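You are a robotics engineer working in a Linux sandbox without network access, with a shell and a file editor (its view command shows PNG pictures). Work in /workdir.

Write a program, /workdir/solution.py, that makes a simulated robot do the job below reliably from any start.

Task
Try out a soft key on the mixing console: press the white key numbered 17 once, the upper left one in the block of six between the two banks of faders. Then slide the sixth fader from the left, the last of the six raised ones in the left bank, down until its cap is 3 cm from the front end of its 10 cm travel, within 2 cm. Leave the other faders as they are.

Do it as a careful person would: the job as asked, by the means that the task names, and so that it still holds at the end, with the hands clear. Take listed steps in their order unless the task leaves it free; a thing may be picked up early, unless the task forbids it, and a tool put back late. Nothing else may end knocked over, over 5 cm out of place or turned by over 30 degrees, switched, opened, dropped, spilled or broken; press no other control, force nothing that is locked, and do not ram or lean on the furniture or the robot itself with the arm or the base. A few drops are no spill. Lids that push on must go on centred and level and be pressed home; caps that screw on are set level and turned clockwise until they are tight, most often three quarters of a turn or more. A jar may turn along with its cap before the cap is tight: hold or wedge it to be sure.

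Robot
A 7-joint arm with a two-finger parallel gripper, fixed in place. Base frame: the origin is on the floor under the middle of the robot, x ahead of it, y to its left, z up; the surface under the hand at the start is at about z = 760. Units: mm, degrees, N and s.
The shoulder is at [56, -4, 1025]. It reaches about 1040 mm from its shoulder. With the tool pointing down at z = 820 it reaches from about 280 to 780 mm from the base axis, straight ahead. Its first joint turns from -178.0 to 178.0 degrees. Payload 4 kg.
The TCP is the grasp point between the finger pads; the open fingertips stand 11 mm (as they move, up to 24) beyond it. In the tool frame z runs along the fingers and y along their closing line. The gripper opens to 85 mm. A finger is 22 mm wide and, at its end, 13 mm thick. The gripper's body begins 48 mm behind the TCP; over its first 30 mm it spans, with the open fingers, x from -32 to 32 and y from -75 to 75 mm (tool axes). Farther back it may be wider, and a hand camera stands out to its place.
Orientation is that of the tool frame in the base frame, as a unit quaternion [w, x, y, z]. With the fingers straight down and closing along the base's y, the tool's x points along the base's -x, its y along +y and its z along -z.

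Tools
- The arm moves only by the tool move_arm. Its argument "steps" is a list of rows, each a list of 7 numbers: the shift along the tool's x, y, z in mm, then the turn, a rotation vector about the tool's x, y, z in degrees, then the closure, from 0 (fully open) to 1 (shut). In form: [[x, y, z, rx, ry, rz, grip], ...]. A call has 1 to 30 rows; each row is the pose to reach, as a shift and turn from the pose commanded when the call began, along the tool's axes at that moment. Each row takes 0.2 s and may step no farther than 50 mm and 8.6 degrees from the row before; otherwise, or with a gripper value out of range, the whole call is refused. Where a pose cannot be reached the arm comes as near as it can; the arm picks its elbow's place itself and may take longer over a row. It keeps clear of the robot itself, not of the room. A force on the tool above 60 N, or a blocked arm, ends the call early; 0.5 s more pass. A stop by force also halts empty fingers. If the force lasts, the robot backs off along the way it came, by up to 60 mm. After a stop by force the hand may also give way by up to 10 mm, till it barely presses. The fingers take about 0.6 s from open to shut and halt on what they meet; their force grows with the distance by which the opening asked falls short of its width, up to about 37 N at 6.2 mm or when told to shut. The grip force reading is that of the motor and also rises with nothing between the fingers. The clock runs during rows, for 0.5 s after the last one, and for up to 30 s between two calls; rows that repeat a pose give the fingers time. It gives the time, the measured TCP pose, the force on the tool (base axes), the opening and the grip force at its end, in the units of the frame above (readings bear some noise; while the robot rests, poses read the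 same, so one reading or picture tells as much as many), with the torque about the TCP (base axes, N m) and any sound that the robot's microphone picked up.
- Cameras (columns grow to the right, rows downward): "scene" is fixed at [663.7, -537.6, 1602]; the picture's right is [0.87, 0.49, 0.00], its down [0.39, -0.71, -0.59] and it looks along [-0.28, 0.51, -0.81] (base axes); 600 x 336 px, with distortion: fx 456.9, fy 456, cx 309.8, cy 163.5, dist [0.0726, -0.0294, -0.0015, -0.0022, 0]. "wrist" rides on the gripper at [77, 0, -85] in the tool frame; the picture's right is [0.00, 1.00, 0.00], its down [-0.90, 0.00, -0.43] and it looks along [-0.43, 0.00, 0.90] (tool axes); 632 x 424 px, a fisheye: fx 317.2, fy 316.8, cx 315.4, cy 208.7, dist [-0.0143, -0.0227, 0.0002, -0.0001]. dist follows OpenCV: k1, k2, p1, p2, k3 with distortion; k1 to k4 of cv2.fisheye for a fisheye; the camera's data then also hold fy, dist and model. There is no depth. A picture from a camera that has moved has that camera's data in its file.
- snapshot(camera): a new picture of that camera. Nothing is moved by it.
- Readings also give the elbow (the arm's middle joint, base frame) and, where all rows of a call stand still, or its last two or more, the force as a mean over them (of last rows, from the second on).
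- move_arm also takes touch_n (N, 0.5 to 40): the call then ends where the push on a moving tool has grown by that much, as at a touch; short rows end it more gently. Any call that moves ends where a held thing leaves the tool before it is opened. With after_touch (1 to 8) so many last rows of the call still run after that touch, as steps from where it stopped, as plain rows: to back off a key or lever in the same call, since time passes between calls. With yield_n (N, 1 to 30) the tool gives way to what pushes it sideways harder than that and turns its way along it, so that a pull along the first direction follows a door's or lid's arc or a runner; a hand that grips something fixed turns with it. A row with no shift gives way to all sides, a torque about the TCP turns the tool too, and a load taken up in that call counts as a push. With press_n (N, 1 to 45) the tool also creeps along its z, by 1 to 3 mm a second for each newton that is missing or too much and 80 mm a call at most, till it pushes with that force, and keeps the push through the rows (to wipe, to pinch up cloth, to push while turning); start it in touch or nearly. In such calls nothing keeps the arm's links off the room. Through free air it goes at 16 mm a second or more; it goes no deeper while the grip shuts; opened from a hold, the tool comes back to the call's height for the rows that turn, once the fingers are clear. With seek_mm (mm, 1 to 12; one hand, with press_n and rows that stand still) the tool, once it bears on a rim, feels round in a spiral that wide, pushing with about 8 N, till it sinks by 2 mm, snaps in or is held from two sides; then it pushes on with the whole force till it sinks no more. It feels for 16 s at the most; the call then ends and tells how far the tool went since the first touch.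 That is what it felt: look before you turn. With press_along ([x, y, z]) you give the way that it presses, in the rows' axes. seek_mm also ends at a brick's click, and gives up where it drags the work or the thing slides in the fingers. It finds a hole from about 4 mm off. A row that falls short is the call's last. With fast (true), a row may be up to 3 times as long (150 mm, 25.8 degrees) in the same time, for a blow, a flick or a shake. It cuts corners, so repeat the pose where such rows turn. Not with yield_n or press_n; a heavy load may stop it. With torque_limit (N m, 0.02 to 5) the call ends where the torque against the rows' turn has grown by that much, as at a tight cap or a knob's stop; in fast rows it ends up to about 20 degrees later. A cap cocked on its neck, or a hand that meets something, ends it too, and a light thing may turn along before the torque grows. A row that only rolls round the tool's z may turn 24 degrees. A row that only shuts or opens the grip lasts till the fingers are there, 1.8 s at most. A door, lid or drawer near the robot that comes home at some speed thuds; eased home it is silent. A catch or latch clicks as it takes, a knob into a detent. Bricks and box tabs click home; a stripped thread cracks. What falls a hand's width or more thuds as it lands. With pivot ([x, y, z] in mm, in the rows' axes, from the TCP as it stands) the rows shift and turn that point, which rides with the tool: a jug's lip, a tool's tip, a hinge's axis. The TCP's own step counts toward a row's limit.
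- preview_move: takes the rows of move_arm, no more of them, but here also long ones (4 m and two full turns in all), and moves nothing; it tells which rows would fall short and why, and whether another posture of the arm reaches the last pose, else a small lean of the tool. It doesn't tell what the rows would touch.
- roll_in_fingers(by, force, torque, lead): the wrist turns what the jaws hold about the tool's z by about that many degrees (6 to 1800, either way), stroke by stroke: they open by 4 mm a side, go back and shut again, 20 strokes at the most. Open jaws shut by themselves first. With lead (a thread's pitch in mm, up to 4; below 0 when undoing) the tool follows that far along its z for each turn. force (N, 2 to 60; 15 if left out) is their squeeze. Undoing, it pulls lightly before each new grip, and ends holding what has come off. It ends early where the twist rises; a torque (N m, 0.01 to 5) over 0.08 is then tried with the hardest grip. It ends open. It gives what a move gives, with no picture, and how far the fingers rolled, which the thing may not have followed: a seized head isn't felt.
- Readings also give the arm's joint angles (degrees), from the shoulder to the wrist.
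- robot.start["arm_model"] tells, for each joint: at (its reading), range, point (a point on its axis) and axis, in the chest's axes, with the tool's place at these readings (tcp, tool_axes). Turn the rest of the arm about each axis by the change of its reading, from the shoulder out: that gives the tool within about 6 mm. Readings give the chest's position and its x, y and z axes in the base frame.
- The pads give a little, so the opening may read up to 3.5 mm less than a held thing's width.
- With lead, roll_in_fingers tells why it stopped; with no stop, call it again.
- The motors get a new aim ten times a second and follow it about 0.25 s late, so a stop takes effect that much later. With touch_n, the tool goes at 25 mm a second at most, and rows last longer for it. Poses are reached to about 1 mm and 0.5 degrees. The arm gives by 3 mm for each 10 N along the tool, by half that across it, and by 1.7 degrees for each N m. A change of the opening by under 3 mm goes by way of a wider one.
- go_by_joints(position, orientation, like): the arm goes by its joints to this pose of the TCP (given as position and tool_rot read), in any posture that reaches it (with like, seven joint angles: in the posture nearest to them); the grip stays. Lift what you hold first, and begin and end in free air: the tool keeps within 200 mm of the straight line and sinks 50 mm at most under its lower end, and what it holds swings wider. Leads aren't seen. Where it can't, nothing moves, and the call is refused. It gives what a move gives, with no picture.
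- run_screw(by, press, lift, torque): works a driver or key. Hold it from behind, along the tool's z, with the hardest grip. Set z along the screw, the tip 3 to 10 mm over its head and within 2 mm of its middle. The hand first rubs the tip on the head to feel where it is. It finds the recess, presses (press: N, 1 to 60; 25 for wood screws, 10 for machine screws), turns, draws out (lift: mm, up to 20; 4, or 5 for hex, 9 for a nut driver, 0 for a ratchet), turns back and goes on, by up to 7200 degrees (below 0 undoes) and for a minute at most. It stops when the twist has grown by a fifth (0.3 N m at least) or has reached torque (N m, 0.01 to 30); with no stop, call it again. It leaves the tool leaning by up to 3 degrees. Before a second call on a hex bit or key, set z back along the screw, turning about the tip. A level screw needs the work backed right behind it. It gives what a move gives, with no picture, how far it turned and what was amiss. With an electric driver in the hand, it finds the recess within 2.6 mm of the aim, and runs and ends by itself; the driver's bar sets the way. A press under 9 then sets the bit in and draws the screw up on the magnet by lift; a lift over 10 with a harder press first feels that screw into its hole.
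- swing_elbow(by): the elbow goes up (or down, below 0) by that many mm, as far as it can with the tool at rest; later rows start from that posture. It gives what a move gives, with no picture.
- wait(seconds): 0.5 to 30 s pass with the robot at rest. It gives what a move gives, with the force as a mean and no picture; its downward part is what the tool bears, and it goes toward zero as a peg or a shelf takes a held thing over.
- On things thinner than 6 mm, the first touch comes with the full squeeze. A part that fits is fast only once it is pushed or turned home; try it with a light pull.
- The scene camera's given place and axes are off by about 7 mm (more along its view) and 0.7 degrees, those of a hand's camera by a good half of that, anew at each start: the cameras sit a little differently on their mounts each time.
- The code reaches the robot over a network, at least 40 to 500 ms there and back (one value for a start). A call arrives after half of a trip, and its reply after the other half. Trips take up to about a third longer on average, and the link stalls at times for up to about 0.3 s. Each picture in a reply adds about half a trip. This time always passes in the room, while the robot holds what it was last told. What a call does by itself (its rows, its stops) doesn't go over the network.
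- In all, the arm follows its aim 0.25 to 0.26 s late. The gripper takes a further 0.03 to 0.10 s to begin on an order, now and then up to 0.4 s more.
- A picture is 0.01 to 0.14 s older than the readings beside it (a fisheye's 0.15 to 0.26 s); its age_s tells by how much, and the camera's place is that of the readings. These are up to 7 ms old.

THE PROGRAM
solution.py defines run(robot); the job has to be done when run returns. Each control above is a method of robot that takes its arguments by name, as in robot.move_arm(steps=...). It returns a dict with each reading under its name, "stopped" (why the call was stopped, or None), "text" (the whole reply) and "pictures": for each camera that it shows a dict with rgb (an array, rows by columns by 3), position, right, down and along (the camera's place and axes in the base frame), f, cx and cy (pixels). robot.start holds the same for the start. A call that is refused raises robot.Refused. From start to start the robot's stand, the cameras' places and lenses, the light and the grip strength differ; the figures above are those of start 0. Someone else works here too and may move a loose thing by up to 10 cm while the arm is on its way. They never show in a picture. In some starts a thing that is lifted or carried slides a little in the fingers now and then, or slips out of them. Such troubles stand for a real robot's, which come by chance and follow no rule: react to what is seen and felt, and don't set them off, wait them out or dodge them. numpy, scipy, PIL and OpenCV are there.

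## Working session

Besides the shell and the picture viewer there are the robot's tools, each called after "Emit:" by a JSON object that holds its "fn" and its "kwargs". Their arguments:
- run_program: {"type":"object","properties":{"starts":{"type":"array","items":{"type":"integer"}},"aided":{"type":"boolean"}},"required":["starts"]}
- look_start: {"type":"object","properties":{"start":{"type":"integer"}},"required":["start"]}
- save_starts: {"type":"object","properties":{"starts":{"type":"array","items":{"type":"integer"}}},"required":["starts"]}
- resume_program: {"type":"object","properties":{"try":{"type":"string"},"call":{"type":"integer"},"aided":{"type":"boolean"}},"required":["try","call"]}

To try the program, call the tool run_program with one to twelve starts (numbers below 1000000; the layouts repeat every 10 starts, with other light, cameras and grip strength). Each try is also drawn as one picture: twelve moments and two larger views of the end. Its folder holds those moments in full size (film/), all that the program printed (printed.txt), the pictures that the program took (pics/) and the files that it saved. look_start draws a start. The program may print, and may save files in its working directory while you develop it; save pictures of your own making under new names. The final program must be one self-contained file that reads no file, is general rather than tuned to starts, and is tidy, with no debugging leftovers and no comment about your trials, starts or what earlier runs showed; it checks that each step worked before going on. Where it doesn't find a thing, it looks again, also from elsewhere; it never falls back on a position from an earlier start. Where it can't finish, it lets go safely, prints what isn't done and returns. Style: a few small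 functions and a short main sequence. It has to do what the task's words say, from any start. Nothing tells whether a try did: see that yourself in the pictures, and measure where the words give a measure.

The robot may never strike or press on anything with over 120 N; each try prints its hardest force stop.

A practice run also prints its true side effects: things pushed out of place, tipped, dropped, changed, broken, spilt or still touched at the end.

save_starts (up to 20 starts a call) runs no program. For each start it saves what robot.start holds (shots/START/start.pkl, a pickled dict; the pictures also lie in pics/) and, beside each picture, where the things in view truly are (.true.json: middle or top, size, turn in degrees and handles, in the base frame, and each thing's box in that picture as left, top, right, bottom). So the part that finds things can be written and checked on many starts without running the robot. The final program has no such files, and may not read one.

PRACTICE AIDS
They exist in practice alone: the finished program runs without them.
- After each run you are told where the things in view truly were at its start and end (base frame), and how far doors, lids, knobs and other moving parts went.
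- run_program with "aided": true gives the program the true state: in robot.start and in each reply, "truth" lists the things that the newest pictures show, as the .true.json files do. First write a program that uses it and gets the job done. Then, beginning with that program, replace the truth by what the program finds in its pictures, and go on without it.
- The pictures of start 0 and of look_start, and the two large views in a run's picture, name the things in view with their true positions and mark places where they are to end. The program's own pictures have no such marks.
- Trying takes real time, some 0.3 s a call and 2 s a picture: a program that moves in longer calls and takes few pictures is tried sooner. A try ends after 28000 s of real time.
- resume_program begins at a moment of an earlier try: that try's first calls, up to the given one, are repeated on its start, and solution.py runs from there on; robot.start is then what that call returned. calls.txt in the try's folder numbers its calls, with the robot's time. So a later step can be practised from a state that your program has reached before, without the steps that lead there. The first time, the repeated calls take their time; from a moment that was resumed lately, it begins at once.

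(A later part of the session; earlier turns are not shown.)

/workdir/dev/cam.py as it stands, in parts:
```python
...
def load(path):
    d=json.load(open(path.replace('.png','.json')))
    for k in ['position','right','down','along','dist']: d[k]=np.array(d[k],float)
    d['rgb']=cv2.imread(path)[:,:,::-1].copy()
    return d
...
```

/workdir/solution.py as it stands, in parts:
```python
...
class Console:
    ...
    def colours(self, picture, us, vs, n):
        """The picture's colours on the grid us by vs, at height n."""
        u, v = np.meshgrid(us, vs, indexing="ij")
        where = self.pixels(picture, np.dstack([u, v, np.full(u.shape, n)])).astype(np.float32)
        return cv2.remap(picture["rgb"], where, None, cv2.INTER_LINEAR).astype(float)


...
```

```bash
cd /workdir; cat > dev/main.py <<'EOF'
"""Press soft key 17 of the mixing console once, then slide fader 6 down to 3 cm."""
import cv2
import numpy as np
from scipy.optimize import least_squares
from scipy.spatial import cKDTree
from scipy.spatial.transform import Rotation

# The console's layout, in mm. The origin is in the middle of key 17; u runs up the sloping
# panel, v to the operator's left and n out of the panel.
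SLOPE = 4.0
SOFT_KEYS = [(u, v, 0.0) for v in (0.0, -26.0, -52.0) for u in (0.0, -15.0)]
LAYER_KEYS = [(u, -51.0, 0.0) for u in (-58.2, -77.2, -96.3, -115.3)]
KEYS = np.array(SOFT_KEYS + LAYER_KEYS)
KEYS_MIDDLE = (-57.0, -30.0, 0.0)
PANEL_N, KEY_TOP_N, CAP_N = -1.5, 1.5, 7.0
LEFT_SLOTS = 36.0 + 26.2 * np.arange(11, -1, -1)
RIGHT_SLOTS = -86.2 - 26.2 * np.arange(12)
TRAVEL_START, TRAVEL, CAP_LENGTH = -113.3, 100.0, 22.0
FADER, GOAL = 6, 30.0

# Parts of the shut gripper in the tool frame, in mm.
TOOL_DOWN = np.diag([-1.0, 1.0, -1.0])
CAMERA = np.array([77.0, 0.0, -85.0])
CLEAR_SIGHT = np.array([-0.17, 0.0, 0.985])
TIP = np.array([0.0, 0.0, 24.0])
TIP_CORNER = np.array([11.0, -6.5, 24.0])
FINGER_WIDTH = 22.0


class Unfinished(Exception):
    """A step could not be done or confirmed."""


def turn(axis, degrees):
    return Rotation.from_euler(axis, degrees, degrees=True).as_matrix()


def tool_axes(yaw, lean, roll=0.0):
    """Fingers down with the camera behind them, their tips leaning ahead and to the left."""
    return turn("z", yaw) @ turn("x", roll) @ turn("y", -lean) @ TOOL_DOWN


def camera_axes(picture):
    return np.column_stack([picture["right"], picture["down"], picture["along"]])


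def fisheye_radius(picture, angle):
    return angle * np.polyval([*picture["dist"][3::-1], 1.0], angle ** 2)


def sight_lines(picture, pixels):
    """Unit rays through the pixels, in the base frame."""
    flat = (pixels - (picture["cx"], picture["cy"])) / (picture["f"], picture["fy"])
    radius = np.maximum(np.linalg.norm(flat, axis=1, keepdims=True), 1e-9)
    angles = np.linspace(0.0, 1.4, 300)
    angle = np.interp(radius, fisheye_radius(picture, angles), angles)
    return np.hstack([flat / radius * np.sin(angle), np.cos(angle)]) @ camera_axes(picture).T


class Console:
    """The panel's pose in the base frame, with the hand camera's shift and turn on its mount."""

    def __init__(self, origin, yaw, mount=(0.0,) * 6):
        self.origin, self.yaw, self.mount = np.array(origin), yaw, np.array(mount)
        self.axes = turn("z", yaw) @ turn("y", -SLOPE)

    def point(self, uvn):
        return self.origin + np.asarray(uvn, float) @ self.axes.T

    def pixels(self, picture, uvn):
        axes = camera_axes(picture)
        place = picture["position"] + axes @ self.mount[:3]
        axes = axes @ Rotation.from_rotvec(self.mount[3:], degrees=True).as_matrix()
        rays = (self.point(uvn) - place) @ axes
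        side = np.maximum(np.linalg.norm(rays[..., :2], axis=-1, keepdims=True), 1e-9)
        radius = fisheye_radius(picture, np.arctan2(side, rays[..., 2:]))
        focal, centre = (picture["f"], picture["fy"]), (picture["cx"], picture["cy"])
        return rays[..., :2] / side * radius * focal + centre

    def brightness(self, picture, us, vs, n):
        """The picture's brightness on the grid us by vs, at height n."""
        u, v = np.meshgrid(us, vs, indexing="ij")
        where = self.pixels(picture, np.dstack([u, v, np.full(u.shape, n)])).astype(np.float32)
        return cv2.remap(picture["rgb"], where, None, cv2.INTER_LINEAR).mean(axis=2) + 1.0


class Hand:
    """Moves of the shut gripper, given in the base frame."""

    def __init__(self, robot):
        self.robot, self.reading = robot, robot.start

    def pose(self):
        w, x, y, z = self.reading["tool_rot"]
        return np.array(self.reading["position"]), Rotation.from_quat([x, y, z, w]).as_matrix()

    def place_of(self, part):
        position, axes = self.pose()
        return position + axes @ part

    def send(self, shifts, turns=None, **options):
        """Run rows of shifts and rotation vectors along the base axes."""
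        axes = self.pose()[1]
        turns = np.zeros_like(shifts) if turns is None else turns
        rows = np.column_stack([shifts @ axes, turns @ axes, np.ones(len(shifts))])
        self.reading = self.robot.move_arm(steps=rows.tolist(), **options)

    def move(self, part, target, axes, step=35.0, **options):
        """Carry a part of the tool to the target, and let the arm settle."""
        position, axes_now = self.pose()
        shift = target - axes @ part - position
        twist = Rotation.from_matrix(axes @ axes_now.T).as_rotvec(degrees=True)
        count = int(max(np.linalg.norm(shift) / step, np.linalg.norm(twist) / 7.0)) + 1
        shares = np.minimum(np.arange(1, count + 3) / count, 1.0)[:30, None]
        self.send(shares * shift, shares * twist, **options)
        if self.reading["stopped"]:
            raise Unfinished(f"the hand met something: {self.reading['stopped']}")

    def reach(self, part, target, axes, **options):
        """Move, and make sure that the part has arrived."""
        for _ in range(4):
            self.move(part, target, axes, **options)
            if np.linalg.norm(self.place_of(part) - target) < 2.5:
                return
        raise Unfinished("the hand does not reach its target")

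    def lift(self, height):
        self.send(np.outer([0.1, 0.25, 0.5, 0.75, 1.0], (0.0, 0.0, height)))

    def go_to_lookout(self, reach, bearing, height):
        """Go elbow up, with room for the wrist to turn. Tells whether the arm could."""
        x, y, z, w = Rotation.from_matrix(tool_axes(bearing + 20.0, 15.0)).as_quat().tolist()
        try:
            self.reading = self.robot.go_by_joints(
                position=(turn("z", bearing) @ (reach, 0.0, height)).tolist(),
                orientation=[w, x, y, z], like=[bearing, 15.0, 0.0, 85.0, 0.0, 65.0, -160.0])
        except self.robot.Refused:
            return False
        self.send(np.zeros((2, 3)))
        return True

    def picture(self):
        return self.robot.snapshot(camera="wrist")["pictures"]["wrist"]

    def look_at(self, target, axes, distance):
        """Take a picture with the target in the part of the view that the fingers leave free."""
        self.move(CAMERA + distance * CLEAR_SIGHT, target, axes)
        return self.picture()


def white_spots(picture):
    """Pixel centres of compact blobs that are bright in all three colours."""
    white = cv2.GaussianBlur(picture["rgb"].min(axis=2), (0, 0), 0.6)
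    spots = np.empty((0, 2))
    for share in (0.6, 0.72, 0.48, 0.84, 0.38):
        mask = (white > share * np.percentile(white, 99.9)).astype(np.uint8)
        _, _, stats, centres = cv2.connectedComponentsWithStats(mask, connectivity=4)
        width, height, area = stats[:, 2:].T
        centres = centres[(area >= 12) & (area <= 1500) & (area > 0.5 * width * height)
                          & (width < 2.5 * height) & (height < 2.5 * width)]
        if len(spots) and len(centres):
            centres = centres[cKDTree(spots).query(centres)[0] > 3.0]
        spots = np.vstack([spots, centres])
    return spots


def find_slot(console, picture, near):
    """The v of the dark line of a fader's slot near that v, or None."""
    us, vs = TRAVEL_START + np.arange(0.0, TRAVEL, 2.0), near + np.arange(-6.0, 6.1, 0.25)
    line, left, right = (console.brightness(picture, us, vs + side, PANEL_N)
                         for side in (0.0, 3.5, -3.5))
    darkness = np.median(1.0 - line / np.minimum(left, right), axis=0)
    if darkness.max() < 0.2:
        return None
    return np.average(vs, weights=np.maximum(darkness - darkness.max() / 2, 0.0))


def find_cap(console, picture, v):
    """Where along the travel a dark cap hides the panel on both sides of the slot, or None."""
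    along = np.arange(-15.0, TRAVEL + 15.0, 0.5)

    def beside(offset):
        bands = (console.brightness(picture, TRAVEL_START + along, v + side + (-0.7, 0.0, 0.7), CAP_N)
                 for side in np.array([offset, -offset]))
        return np.array([np.median(band, axis=1) for band in bands])

    covered = beside(3.5).max(axis=0) < 0.65 * beside(9.0).min(axis=0)
    window = np.ones(int(2 * CAP_LENGTH) + 1)
    share = np.convolve(covered, window / len(window), "same")
    return along[share >= share.max() - 0.03].mean() if share.max() > 0.25 else None


def fit_console(guess, views):
    """Fit the console's pose and the camera's mount to the views; also gives the rms error (px)."""
    mount_spread = np.array([5.0, 5.0, 8.0, 0.5, 0.5, 0.5])

    def errors(x):
        console = Console(x[:3], x[3], x[4:])
        return np.concatenate([(console.pixels(picture, keys) - pixels).ravel()
                               for picture, keys, pixels in views])

    x = least_squares(lambda x: np.concatenate([errors(x) / 0.4, x[4:] / mount_spread]),
                      [*guess.origin, guess.yaw, *guess.mount], loss="soft_l1", f_scale=2.0).x
    return Console(x[:3], x[3], x[4:]), np.sqrt(np.mean(errors(x) ** 2))


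def key_matches(picture):
    """Yield poses of the console, best first, that put its keys on white spots of the picture."""
    spots = white_spots(picture)
    rays = sight_lines(picture, spots)
    spots, rays = spots[rays[:, 2] < -0.3], rays[rays[:, 2] < -0.3]
    rays = rays / -rays[:, 2:]
    # Any two spots, taken for the ends of the block's upper row, fix a depth and a yaw.
    first, last = np.nonzero(~np.eye(len(spots), dtype=bool))
    row = rays[first] - rays[last]
    depth = -KEYS[4, 1] / np.maximum(np.linalg.norm(row, axis=1), 1e-9)
    yaw = np.arctan2(-row[:, 0], row[:, 1])
    likely = (depth > 100.0) & (depth < 600.0) & (np.abs(yaw) < 1.0)
    if not likely.any():
        return
    depth, yaw = depth[likely, None], yaw[likely]
    origins = rays[first[likely]] * depth
    axes = Rotation.from_rotvec(np.outer(yaw, (0, 0, 1))).as_matrix() @ turn("y", -SLOPE)
    keys = origins[:, None] + KEYS @ axes.transpose(0, 2, 1)
    miss, nearest = cKDTree(rays).query(keys / -keys[..., 2:])
    miss = miss * depth / (2.5 + 0.04 * np.abs(KEYS[:, 0]))
    found = miss < 1.0
    whole = np.flatnonzero(found[:, :6].all(axis=1) & (found[:, 6:].sum(axis=1) >= 2))
    for i in sorted(whole, key=lambda i: np.minimum(miss[i], 1.0).sum()):
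        view = (picture, KEYS[found[i]], spots[nearest[i][found[i]]])
        yield Console(picture["position"] + origins[i], np.degrees(yaw[i])), view


def find_console(picture):
    """The console and the view of its keys, if they lie between two banks of faders; else None."""
    for guess, view in key_matches(picture):
        console, error = fit_console(guess, [view])
        slots = [find_slot(console, picture, v) for v in (*LEFT_SLOTS[-3:], *RIGHT_SLOTS[:3])]
        if error < 1.0 and slots.count(None) <= 2:
            return console, view
    return None


def search_console(hand):
    """Find the console roughly, looking over the desk from the height of the start."""
    height = hand.pose()[0][2]
    for reach in (500.0, 420.0, 580.0):
        for bearing in (-15.0, 10.0, -40.0):
            match = hand.go_to_lookout(reach, bearing, height) and find_console(hand.picture())
            if match:
                return match[0]
    raise Unfinished("the block of soft keys was not found")


def survey_console(hand, console):
    """Measure the console closely. Turning the hand between views reveals the mount's error."""
    poses = [(15, 28, 230), (95, 0, 190), (15, 0, 230), (20, 24, 270), (80, 8, 230), (10, 5, 270)]
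    views = []
    for yaw, lean, distance in poses + poses:
        axes = tool_axes(console.yaw + yaw, lean)
        match = find_console(hand.look_at(console.point(KEYS_MIDDLE), axes, distance))
        if not match:
            continue
        views.append(match[1])
        console, error = fit_console(match[0], views)
        if error > 0.8:
            console, views = match[0], [match[1]]
        rights = np.array([picture["right"] for picture, _, _ in views])
        if len(views) >= 3 and (rights @ rights.T).min() < 0.6:
            print("DEV", np.round(console.origin, 1), round(console.yaw, 2), np.round(console.mount, 1), round(error, 2), len(views), hand.reading["joint angles"])  # DEV
            return console
    raise Unfinished("the console could not be measured well enough")


def soft_keys_lit(hand, console):
    """For each soft key, whether it shines white. A press switches its light."""
    picture = hand.look_at(console.point((-8.0, -15.0, 0.0)), tool_axes(console.yaw + 10, 15), 180.0)
    us, vs = np.arange(-3.0, 3.1), np.arange(-4.0, 4.1)
    shine = np.array([np.median(console.brightness(picture, u + us, v + vs, KEY_TOP_N))
                      for u, v, _ in SOFT_KEYS])
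    tips = [(hand.place_of(np.array([11.0, y, 24.0])) - console.origin) @ console.axes for y in (-6.5, 6.5)]  # DEV
    print("DEV shine", shine.round(), "tip", console.pixels(picture, np.array(tips)).round(1).tolist())  # DEV
    return shine > 0.75 * np.median(shine)


def press_key(hand, console):
    """Tap key 17 with one corner of the fingertips, and confirm it by the key's light.

    The stroke is even and the release quick, so that the key does not chatter. It aims past the
    key's short travel; the give of the arm turns that into a push of about 10 N.
    """
    axes, up = tool_axes(console.yaw, lean=20.0, roll=12.0), console.axes[:, 2]
    spot = console.point((-0.5, -0.5, KEY_TOP_N))
    lit_before = soft_keys_lit(hand, console)
    for depth in (8.0, 11.0):
        hand.reach(TIP_CORNER, spot + 30.0 * up, axes)
        hand.reach(TIP_CORNER, spot + 12.0 * up, axes, step=5.0, touch_n=5.0)
        print("DEV hover", ((hand.place_of(TIP_CORNER) - spot) @ console.axes).round(1), hand.reading["joint angles"])  # DEV
        heights = [*np.linspace(12.0, -depth, 5)[1:], -depth, 4.0, 16.0, 28.0]
        hand.send(spot - hand.place_of(TIP_CORNER) + np.outer(heights, up))
        clicks = str(hand.reading.get("heard")).count("click")
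        print("DEV clicks", clicks, hand.reading["stopped"])  # DEV
        hand.lift(20.0)
        switched = soft_keys_lit(hand, console) != lit_before
        if switched[0] and not switched[1:].any() and clicks <= 1:
            return
        if clicks or switched.any():
            raise Unfinished(f"{clicks} clicks and the lights do not confirm one press of key 17")
    raise Unfinished("key 17 did not respond")


def read_fader(hand, console):
    """The v of the fader's slot and the place of its cap along the travel."""
    near = LEFT_SLOTS[FADER - 1]
    middle = console.point((TRAVEL_START + TRAVEL / 2, near, 0.0))
    for yaw, lean, distance in ((15, 5, 190), (30, 15, 210), (60, 0, 190)):
        picture = hand.look_at(middle, tool_axes(console.yaw + yaw, lean), distance)
        v = find_slot(console, picture, near)
        cap = None if v is None else find_cap(console, picture, v)
        print("DEV fader", v and round(v, 1), cap)  # DEV
        if cap is not None:
            return v, cap
    raise Unfinished("the fader's cap was not found")


def push_cap(hand, console, v, cap):
    """Lower the shut fingers over the slot, beyond the cap, and push the cap to the goal."""
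    axes, side = tool_axes(console.yaw, SLOPE), np.sign(cap - GOAL)

    def beyond(cap_at, gap, height):
        u = TRAVEL_START + cap_at + side * ((CAP_LENGTH + FINGER_WIDTH) / 2 + gap)
        return console.point((u, v - 2.0 * side, PANEL_N + height))

    hand.reach(TIP, beyond(cap, 10.0, 30.0), axes)
    print("DEV above", hand.reading["joint angles"], hand.reading["tool_rot"])  # DEV
    try:
        hand.reach(TIP, beyond(cap, 10.0, 6.0), axes, step=4.0, touch_n=5.0)
        hand.move(TIP, beyond(GOAL, 0.0, 6.0), axes, step=4.0, touch_n=8.0)
        print("DEV pushed", ((hand.place_of(TIP) - console.origin) @ console.axes).round(1), hand.reading["joint angles"], hand.reading["tool_rot"])  # DEV
        hand.move(TIP, beyond(GOAL, 5.0, 8.0), axes)
    except Unfinished as reason:
        print(f"The push was cut short ({reason}).")
    hand.lift(30.0)


def slide_fader(hand, console):
    """Push the fader's cap until it is seen at the goal; gives its place along the travel."""
    v, cap = read_fader(hand, console)
    for _ in range(3):
        if abs(cap - GOAL) > 7.0:
            push_cap(hand, console, v, cap)
            v, cap = read_fader(hand, console)
    if abs(cap - GOAL) > 15.0:
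        raise Unfinished(f"the cap stands at {cap:.0f} mm")
    return cap


def run(robot):
    hand = Hand(robot)
    to_do = ["press key 17 once", "slide fader 6 to 3 cm"]
    try:
        console = survey_console(hand, search_console(hand))
        press_key(hand, console)
        to_do.pop(0)
        cap = slide_fader(hand, console)
        print(f"Done: key 17 pressed once, fader 6 at {cap:.0f} mm.")
    except (Unfinished, robot.Refused) as reason:
        print(f"Not done: {', '.join(to_do)} ({reason}).")
    hand.lift(60.0)
EOF
cp dev/main.py solution.py
cat > dev/summ.py <<'EOF'
import sys,glob
for d in sorted(glob.glob(f'runs/{sys.argv[1]}_*')):
    print(d); print(open(d+'/printed.txt').read())
EOF
python3 - <<'EOF'
import sys,glob,numpy as np
sys.path[:0]=['.','dev']
import solution as S, cam
for f in sorted(glob.glob('runs/005_start0/pics/*wrist.png')):
    p=cam.load(f); m=S.find_console(p)
    print(f, m and m[0].origin.round(1))
c=S.Console([680.14,-211.32,844.98],0.16,[0.05,4.25,-5.88,-0.1,0.27,-0.1])
v=S.find_slot(c,p,S.LEFT_SLOTS[5]); print(v,S.find_cap(c,p,v))
p['rgb']=p['rgb']*0; print(S.find_console(p))
EOF
```

```text
runs/005_start0/pics/000_wrist.png None
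runs/005_start0/pics/002_wrist.png [ 681.4 -213.7  836.3]
runs/005_start0/pics/005_wrist.png [ 682.3 -212.4  837.6]
runs/005_start0/pics/007_wrist.png [ 680.7 -213.3  837.7]
runs/005_start0/pics/010_wrist.png [ 678.2 -212.4  837.9]
runs/005_start0/pics/016_wrist.png [ 679.5 -212.5  836.6]
runs/005_start0/pics/018_wrist.png [ 679.1 -212.6  837.7]
runs/005_start0/pics/027_wrist.png [ 678.4 -211.9  837.6]
193.32587995609532 28.5
None
```

Emit:
{"fn": "run_program", "kwargs": {"starts": [6,11,14,9]}}

```text
start 6: the program ran to its end; ended at 62 s after 32 calls; force stops 0; side effects: none; picture: runs/015_start6/film.png
truly, at the start (base frame, mm): soft seventeen key middle [679.0, -211.0, 845.0], slid to -0.0 (shut 0.0, open 2.0); strip six fader middle [636.0, -18.0, 847.0], slid to 70.5 (shut 0.0, open 100.0); strip seven fader middle [566.0, -44.0, 842.0], slid to -0.0 (shut 0.0, open 100.0); strip eight fader middle [566.0, -71.0, 842.0], slid to -0.0 (shut 0.0, open 100.0); strip nine fader middle [566.0, -97.0, 842.0], slid to -0.0 (shut 0.0, open 100.0); left layer d key middle [564.0, 158.0, 836.0], slid to -0.0 (shut 0.0, open 2.0); strip four fader middle [635.0, 34.0, 847.0], slid to 69.0 (shut 0.0, open 100.0); strip two fader middle [626.0, 87.0, 847.0], slid to 60.0 (shut 0.0, open 100.0); strip five fader middle [636.0, 8.0, 847.0], slid to 70.5 (shut 0.0, open 100.0); strip three fader middle [638.0, 60.0, 847.0], slid to 72.0 (shut 0.0, open 100.0); strip ten fader middle [566.0, -123.0, 842.0], slid to -0.0 (shut 0.0, open 100.0); left layer c key middle [583.0, 158.0, 838.0], slid to -0.0 (shut 0.0, open 2.0); strip one fader middle [632.0, 113.0, 847.0], slid to 66.0 (shut 0.0, open 100.0); left layer b key middle [602.0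, 158.0, 839.0], slid to -0.0 (shut 0.0, open 2.0); strip eleven fader middle [566.0, -149.0, 842.0], slid to -0.0 (shut 0.0, open 100.0); left layer a key middle [621.0, 158.0, 840.0], slid to -0.0 (shut 0.0, open 2.0)
truly, at the end (base frame, mm): soft seventeen key middle [679.0, -211.0, 845.0], slid to -0.0 (shut 0.0, open 2.0); strip six fader middle [593.0, -18.0, 844.0], slid to 27.3 (shut 0.0, open 100.0); strip five fader middle [636.0, 8.0, 847.0], slid to 70.5 (shut 0.0, open 100.0); strip four fader middle [635.0, 34.0, 847.0], slid to 69.0 (shut 0.0, open 100.0); strip six solo key middle [713.0, -18.0, 849.0], slid to -0.0 (shut 0.0, open 2.0); strip five solo key middle [713.0, 8.0, 849.0], slid to -0.0 (shut 0.0, open 2.0); strip six select key middle [731.0, -18.0, 854.0], slid to -0.0 (shut 0.0, open 2.0); strip seven solo key middle [713.0, -44.0, 849.0], slid to -0.0 (shut 0.0, open 2.0); strip five select key middle [731.0, 8.0, 854.0], slid to -0.0 (shut 0.0, open 2.0); strip three fader middle [638.0, 60.0, 847.0], slid to 72.0 (shut 0.0, open 100.0); strip four solo key middle [713.0, 34.0, 849.0], slid to -0.0 (shut 0.0, open 2.0); strip seven select key middle [731.0, -44.0, 854.0], slid to -0.0 (shut 0.0, open 2.0); strip four select key middle [731.0, 34.0, 854.0], slid to -0.0 (shut 0.0, open 2.0); strip six mute key middle [752.0, -18.0, 859.0], slid to -0.0 (shut 0.0, open 2.0); strip eight solo key middle [713.0, -71.0, 849.0], slid to -0.0 (shut 0.0, open 2.0); strip seven mute key middle [752.0, -44.0, 859.0], slid to -0.0 (shut 0.0, open 2.0)
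truly, parts that move: soft seventeen key slides from 0 (shut) to 2 (open) mm: -0 at the start, -0 to -0 on the way, -0 at the end; strip six fader slides from 0 (shut) to 100 (open) mm: 70.5 at the start, 27.3 to 70.5 on the way, 27.3 at the end; strip seven fader slides from 0 (shut) to 100 (open) mm: -0 at the start, -0 to -0 on the way, -0 at the end; strip eight fader slides from 0 (shut) to 100 (open) mm: -0 at the start, -0 to -0 on the way, -0 at the end; strip nine fader slides from 0 (shut) to 100 (open) mm: -0 at the start, -0 to -0 on the way, -0 at the end; left layer d key slides from 0 (shut) to 2 (open) mm: -0 at the start, -0 to -0 on the way, -0 at the end; strip four fader slides from 0 (shut) to 100 (open) mm: 69 at the start, 69 to 69 on the way, 69 at the end; strip two fader slides from 0 (shut) to 100 (open) mm: 60 at the start, 60 to 60 on the way, 60 at the end
DEV [ 678.3 -210.6  845.6] 0.18 [ 1.6  3.  -7.5 -0.3  0.1  0.1] 0.16 4 [-30.3, 46.7, -11.3, 48.2, 0.3, 87.4, -77.3]
DEV shine [226. 225. 225. 223. 223. 222.] tip [[293.2, 230.1], [323.8, 230.1]]
DEV hover [ 0.9 -1.4 12.6] [-28.7, 46.1, -1.7, 71.5, -23.1, 51.9, -141.5]
DEV clicks 1 None
DEV shine [ 98. 223. 223. 221. 221. 219.] tip [[293.3, 229.9], [323.9, 229.9]]
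DEV fader 193.1 70.0
DEV above [3.6, 44.0, 11.7, 69.1, -9.6, 63.7, -171.2] [0.036, -0.003, 0.999, 0.002]
DEV pushed [-60.8 190.6   1.7] [9.0, 40.7, 19.5, 83.5, -15.9, 54.6, -165.5] [0.034, 0.0, 0.999, 0.0]
DEV fader 193.5 27.75
Done: key 17 pressed once, fader 6 at 28 mm.

start 11: the program ran to its end; ended at 61 s after 27 calls; force stops 0; side effects: none; picture: runs/015_start11/film.png
truly, at the start (base frame, mm): soft seventeen key middle [679.0, -111.0, 845.0], slid to -0.0 (shut 0.0, open 2.0); strip six fader middle [636.0, 82.0, 847.0], slid to 70.5 (shut 0.0, open 100.0); strip seven fader middle [566.0, 56.0, 842.0], slid to -0.0 (shut 0.0, open 100.0); strip eight fader middle [566.0, 29.0, 842.0], slid to -0.0 (shut 0.0, open 100.0); strip nine fader middle [566.0, 3.0, 842.0], slid to -0.0 (shut 0.0, open 100.0); strip two fader middle [626.0, 187.0, 847.0], slid to 60.0 (shut 0.0, open 100.0); strip four fader middle [635.0, 134.0, 847.0], slid to 69.0 (shut 0.0, open 100.0); strip one fader middle [632.0, 213.0, 847.0], slid to 66.0 (shut 0.0, open 100.0); strip ten fader middle [566.0, -23.0, 842.0], slid to -0.0 (shut 0.0, open 100.0); strip three fader middle [638.0, 160.0, 847.0], slid to 72.0 (shut 0.0, open 100.0); strip five fader middle [636.0, 108.0, 847.0], slid to 70.5 (shut 0.0, open 100.0)
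truly, at the end (base frame, mm): soft seventeen key middle [679.0, -111.0, 845.0], slid to -0.0 (shut 0.0, open 2.0); strip six fader middle [592.0, 82.0, 844.0], slid to 26.2 (shut 0.0, open 100.0); strip five fader middle [636.0, 108.0, 847.0], slid to 70.5 (shut 0.0, open 100.0); strip four fader middle [635.0, 134.0, 847.0], slid to 69.0 (shut 0.0, open 100.0); strip six solo key middle [713.0, 82.0, 849.0], slid to -0.0 (shut 0.0, open 2.0); strip five solo key middle [713.0, 108.0, 849.0], slid to -0.0 (shut 0.0, open 2.0); strip six select key middle [731.0, 82.0, 854.0], slid to -0.0 (shut 0.0, open 2.0); strip three fader middle [638.0, 160.0, 847.0], slid to 72.0 (shut 0.0, open 100.0); strip seven solo key middle [713.0, 56.0, 849.0], slid to -0.0 (shut 0.0, open 2.0); strip five select key middle [731.0, 108.0, 854.0], slid to -0.0 (shut 0.0, open 2.0); strip four solo key middle [713.0, 134.0, 849.0], slid to -0.0 (shut 0.0, open 2.0); strip seven select key middle [731.0, 56.0, 854.0], slid to -0.0 (shut 0.0, open 2.0); strip four select key middle [731.0, 134.0, 854.0], slid to -0.0 (shut 0.0, open 2.0); strip six mute key middle [752.0, 82.0, 859.0], slid to -0.0 (shut 0.0, open 2.0); strip five mute key middle [752.0, 108.0, 859.0], slid to -0.0 (shut 0.0, open 2.0); strip eight solo key middle [713.0, 29.0, 849.0], slid to -0.0 (shut 0.0, open 2.0)
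truly, parts that move: soft seventeen key slides from 0 (shut) to 2 (open) mm: -0 at the start, -0 to -0 on the way, -0 at the end; strip six fader slides from 0 (shut) to 100 (open) mm: 70.5 at the start, 26.2 to 70.5 on the way, 26.2 at the end; strip seven fader slides from 0 (shut) to 100 (open) mm: -0 at the start, -0 to -0 on the way, -0 at the end; strip eight fader slides from 0 (shut) to 100 (open) mm: -0 at the start, -0 to -0 on the way, -0 at the end; strip nine fader slides from 0 (shut) to 100 (open) mm: -0 at the start, -0 to -0 on the way, -0 at the end; strip two fader slides from 0 (shut) to 100 (open) mm: 60 at the start, 60 to 60 on the way, 60 at the end; strip four fader slides from 0 (shut) to 100 (open) mm: 69 at the start, 69 to 69 on the way, 69 at the end; strip one fader slides from 0 (shut) to 100 (open) mm: 66 at the start, 66 to 66 on the way, 66 at the end
DEV [ 677.5 -110.5  845.5] 0.29 [-1.   0.8  4.3 -0.   0.3  0.1] 0.12 3 [-7.1, 45.1, 13.4, 50.3, -9.2, 85.3, -147.4]
DEV shine [191. 191. 191. 191. 191. 191.] tip [[298.7, 240.2], [332.1, 240.1]]
DEV hover [-0.5  0.5 11.1] [-16.7, 41.1, 3.4, 82.3, -28.7, 44.5, -144.5]
DEV clicks 1 None
DEV shine [ 92. 210. 210. 210. 210. 210.] tip [[297.9, 240.5], [331.2, 240.4]]
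DEV fader 193.2 70.0
DEV above [19.0, 45.6, 22.8, 68.0, -17.6, 65.8, -175.7] [0.033, -0.005, 0.999, 0.001]
DEV pushed [-61.9 192.1   4.8] [28.1, 43.1, 34.5, 83.2, -26.8, 57.7, -168.0] [0.037, -0.001, 0.999, -0.002]
DEV fader 193.0 27.5
Done: key 17 pressed once, fader 6 at 28 mm.

start 14: the program ran to its end; ended at 44 s after 27 calls; force stops 0; side effects: none; picture: runs/015_start14/film.png
truly, at the start (base frame, mm): soft seventeen key middle [679.0, -111.0, 845.0], slid to -0.0 (shut 0.0, open 2.0); strip six fader middle [636.0, 82.0, 847.0], slid to 70.5 (shut 0.0, open 100.0); strip twelve fader middle [566.0, -75.0, 842.0], slid to -0.0 (shut 0.0, open 100.0); strip eleven fader middle [566.0, -49.0, 842.0], slid to -0.0 (shut 0.0, open 100.0); strip ten fader middle [566.0, -23.0, 842.0], slid to -0.0 (shut 0.0, open 100.0); strip nine fader middle [566.0, 3.0, 842.0], slid to -0.0 (shut 0.0, open 100.0); strip eight fader middle [566.0, 29.0, 842.0], slid to -0.0 (shut 0.0, open 100.0); right layer d key middle [564.0, -162.0, 836.0], slid to -0.0 (shut 0.0, open 2.0); strip seven fader middle [566.0, 56.0, 842.0], slid to -0.0 (shut 0.0, open 100.0); strip thirteen fader middle [566.0, -198.0, 842.0], slid to -0.0 (shut 0.0, open 100.0); right layer c key middle [583.0, -162.0, 838.0], slid to -0.0 (shut 0.0, open 2.0); strip fourteen fader middle [566.0, -224.0, 842.0], slid to -0.0 (shut 0.0, open 100.0); right layer b key middle [602.0, -162.0, 839.0], slid to -0.0 (shut 0.0, open 2.0); strip fifteen fader middle [566.0, -250.0, 842.0], slid to -0.0 (shut 0.0, open 100.0); right layer a key middle [621.0, -162.0, 840.0], slid to -0.0 (shut 0.0, open 2.0); strip sixteen fader middle [566.0, -277.0, 842.0], slid to -0.0 (shut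 0.0, open 100.0)
truly, at the end (base frame, mm): soft seventeen key middle [679.0, -111.0, 845.0], slid to -0.0 (shut 0.0, open 2.0); strip six fader middle [594.0, 82.0, 844.0], slid to 27.9 (shut 0.0, open 100.0); strip five fader middle [636.0, 108.0, 847.0], slid to 70.5 (shut 0.0, open 100.0); strip four fader middle [635.0, 134.0, 847.0], slid to 69.0 (shut 0.0, open 100.0); strip six solo key middle [713.0, 82.0, 849.0], slid to -0.0 (shut 0.0, open 2.0); strip five solo key middle [713.0, 108.0, 849.0], slid to -0.0 (shut 0.0, open 2.0); strip six select key middle [731.0, 82.0, 854.0], slid to -0.0 (shut 0.0, open 2.0); strip seven solo key middle [713.0, 56.0, 849.0], slid to -0.0 (shut 0.0, open 2.0); strip three fader middle [638.0, 160.0, 847.0], slid to 72.0 (shut 0.0, open 100.0); strip five select key middle [731.0, 108.0, 854.0], slid to -0.0 (shut 0.0, open 2.0); strip four solo key middle [713.0, 134.0, 849.0], slid to -0.0 (shut 0.0, open 2.0); strip seven select key middle [731.0, 56.0, 854.0], slid to -0.0 (shut 0.0, open 2.0); strip four select key middle [731.0, 134.0, 854.0], slid to -0.0 (shut 0.0, open 2.0); strip six mute key middle [752.0, 82.0, 859.0], slid to -0.0 (shut 0.0, open 2.0); strip five mute key middle [752.0, 108.0, 859.0], slid to -0.0 (shut 0.0, open 2.0); strip eight solo key middle [713.0, 29.0, 849.0], slid to -0.0 (shut 0.0, open 2.0)
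truly, parts that move: soft seventeen key slides from 0 (shut) to 2 (open) mm: -0 at the start, -0 to -0 on the way, -0 at the end; strip six fader slides from 0 (shut) to 100 (open) mm: 70.5 at the start, 27.9 to 70.5 on the way, 27.9 at the end; strip twelve fader slides from 0 (shut) to 100 (open) mm: -0 at the start, -0 to -0 on the way, -0 at the end; strip eleven fader slides from 0 (shut) to 100 (open) mm: -0 at the start, -0 to -0 on the way, -0 at the end; strip ten fader slides from 0 (shut) to 100 (open) mm: -0 at the start, -0 to -0 on the way, -0 at the end; strip nine fader slides from 0 (shut) to 100 (open) mm: -0 at the start, -0 to -0 on the way, -0 at the end; strip eight fader slides from 0 (shut) to 100 (open) mm: -0 at the start, -0 to -0 on the way, -0 at the end; right layer d key slides from 0 (shut) to 2 (open) mm: -0 at the start, -0 to -0 on the way, -0 at the end
DEV [ 678.  -110.7  845.4] -0.24 [ 0.7  0.9  0.5  0.2 -0.  -0.1] 0.14 3 [-7.8, 45.3, 12.0, 50.4, -8.7, 85.0, -148.3]
DEV shine [204. 205. 204. 205. 204. 205.] tip [[295.2, 239.8], [327.7, 239.9]]
DEV hover [-0.1  1.3 12.2] [-16.1, 40.9, 4.0, 82.4, -28.8, 44.4, -144.8]
DEV clicks 1 None
DEV shine [ 96. 220. 219. 220. 219. 220.] tip [[294.3, 240.9], [326.7, 241.0]]
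DEV fader 193.0 69.5
DEV above [20.2, 46.0, 25.7, 67.7, -19.9, 66.5, -175.1] [0.033, 0.003, 0.999, 0.002]
DEV pushed [-62.1 191.    4.4] [28.7, 43.9, 36.5, 82.5, -28.9, 58.9, -166.7] [0.034, 0.003, 0.999, 0.002]
DEV fader 193.2 28.0
Done: key 17 pressed once, fader 6 at 28 mm.

start 9: the program ran to its end; ended at 48 s after 28 calls; force stops 0; side effects: none; picture: runs/015_start9/film.png
truly, at the start (base frame, mm): soft seventeen key middle [679.0, -212.0, 845.0], slid to -0.0 (shut 0.0, open 2.0); strip six fader middle [636.0, -18.0, 847.0], slid to 70.5 (shut 0.0, open 100.0); strip seven fader middle [566.0, -45.0, 842.0], slid to -0.0 (shut 0.0, open 100.0); strip eight fader middle [566.0, -71.0, 842.0], slid to -0.0 (shut 0.0, open 100.0); strip nine fader middle [566.0, -97.0, 842.0], slid to -0.0 (shut 0.0, open 100.0); strip ten fader middle [566.0, -123.0, 842.0], slid to -0.0 (shut 0.0, open 100.0); strip eleven fader middle [566.0, -149.0, 842.0], slid to -0.0 (shut 0.0, open 100.0); strip five fader middle [636.0, 8.0, 847.0], slid to 70.5 (shut 0.0, open 100.0); strip twelve fader middle [566.0, -176.0, 842.0], slid to -0.0 (shut 0.0, open 100.0); strip four fader middle [635.0, 34.0, 847.0], slid to 69.0 (shut 0.0, open 100.0); strip three fader middle [638.0, 60.0, 847.0], slid to 72.0 (shut 0.0, open 100.0); strip two fader middle [626.0, 86.0, 847.0], slid to 60.0 (shut 0.0, open 100.0); strip one fader middle [632.0, 113.0, 847.0], slid to 66.0 (shut 0.0, open 100.0); left layer d key middle [564.0, 158.0, 836.0], slid to -0.0 (shut 0.0, open 2.0); left layer c key middle [583.0, 158.0, 838.0], slid to -0.0 (shut 0.0, open 2.0); left layer b key middle [602.0, 158.0, 839.0], slid to -0.0 (shut 0.0, open 2.0)
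truly, at the end (base frame, mm): soft seventeen key middle [679.0, -212.0, 845.0], slid to -0.0 (shut 0.0, open 2.0); strip six fader middle [595.0, -18.0, 844.0], slid to 28.9 (shut 0.0, open 100.0); strip five fader middle [636.0, 8.0, 847.0], slid to 70.5 (shut 0.0, open 100.0); strip four fader middle [635.0, 34.0, 847.0], slid to 69.0 (shut 0.0, open 100.0); strip six solo key middle [713.0, -18.0, 849.0], slid to -0.0 (shut 0.0, open 2.0); strip five solo key middle [713.0, 8.0, 849.0], slid to -0.0 (shut 0.0, open 2.0); strip seven solo key middle [713.0, -45.0, 849.0], slid to -0.0 (shut 0.0, open 2.0); strip six select key middle [731.0, -18.0, 854.0], slid to -0.0 (shut 0.0, open 2.0); strip five select key middle [731.0, 8.0, 854.0], slid to -0.0 (shut 0.0, open 2.0); strip seven select key middle [731.0, -45.0, 854.0], slid to -0.0 (shut 0.0, open 2.0); strip four solo key middle [713.0, 34.0, 849.0], slid to -0.0 (shut 0.0, open 2.0); strip three fader middle [638.0, 60.0, 847.0], slid to 72.0 (shut 0.0, open 100.0); strip four select key middle [731.0, 34.0, 854.0], slid to -0.0 (shut 0.0, open 2.0); strip eight solo key middle [713.0, -71.0, 849.0], slid to -0.0 (shut 0.0, open 2.0); strip six mute key middle [752.0, -18.0, 859.0], slid to -0.0 (shut 0.0, open 2.0); strip five mute key middle [752.0, 8.0, 859.0], slid to -0.0 (shut 0.0, open 2.0)
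truly, parts that move: soft seventeen key slides from 0 (shut) to 2 (open) mm: -0 at the start, -0 to -0 on the way, -0 at the end; strip six fader slides from 0 (shut) to 100 (open) mm: 70.5 at the start, 28.9 to 70.5 on the way, 28.9 at the end; strip seven fader slides from 0 (shut) to 100 (open) mm: -0 at the start, -0 to -0 on the way, -0 at the end; strip eight fader slides from 0 (shut) to 100 (open) mm: -0 at the start, -0 to -0 on the way, -0 at the end; strip nine fader slides from 0 (shut) to 100 (open) mm: -0 at the start, -0 to -0 on the way, -0 at the end; strip ten fader slides from 0 (shut) to 100 (open) mm: -0 at the start, -0 to -0 on the way, -0 at the end; strip eleven fader slides from 0 (shut) to 100 (open) mm: -0 at the start, -0 to -0 on the way, -0 at the end; strip five fader slides from 0 (shut) to 100 (open) mm: 70.5 at the start, 70.5 to 70.5 on the way, 70.5 at the end
DEV [ 679.3 -213.2  845.1] -0.34 [ 3.8 -3.  -4.8 -0.1  0.3  0. ] 0.1 3 [-18.9, 51.0, 7.9, 38.8, -6.0, 90.5, -141.3]
DEV shine [201. 200. 200. 199. 198. 197.] tip [[291.7, 243.8], [323.0, 243.9]]
DEV hover [-0.1 -0.6 12.3] [-28.9, 46.2, -1.8, 71.3, -23.0, 51.9, -142.0]
DEV clicks 1 None
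DEV shine [ 91. 205. 204. 203. 202. 201.] tip [[292.0, 244.2], [323.3, 244.2]]
DEV fader 193.4 62.25
DEV above [4.4, 43.3, 13.2, 71.0, -10.7, 62.9, -170.9] [0.035, 0.003, 0.999, 0.002]
DEV pushed [-62.6 192.    5.6] [10.3, 40.8, 21.6, 83.1, -17.1, 55.3, -165.0] [0.034, 0.003, 0.999, -0.003]
DEV fader 193.4 27.75
Done: key 17 pressed once, fader 6 at 28 mm.
```

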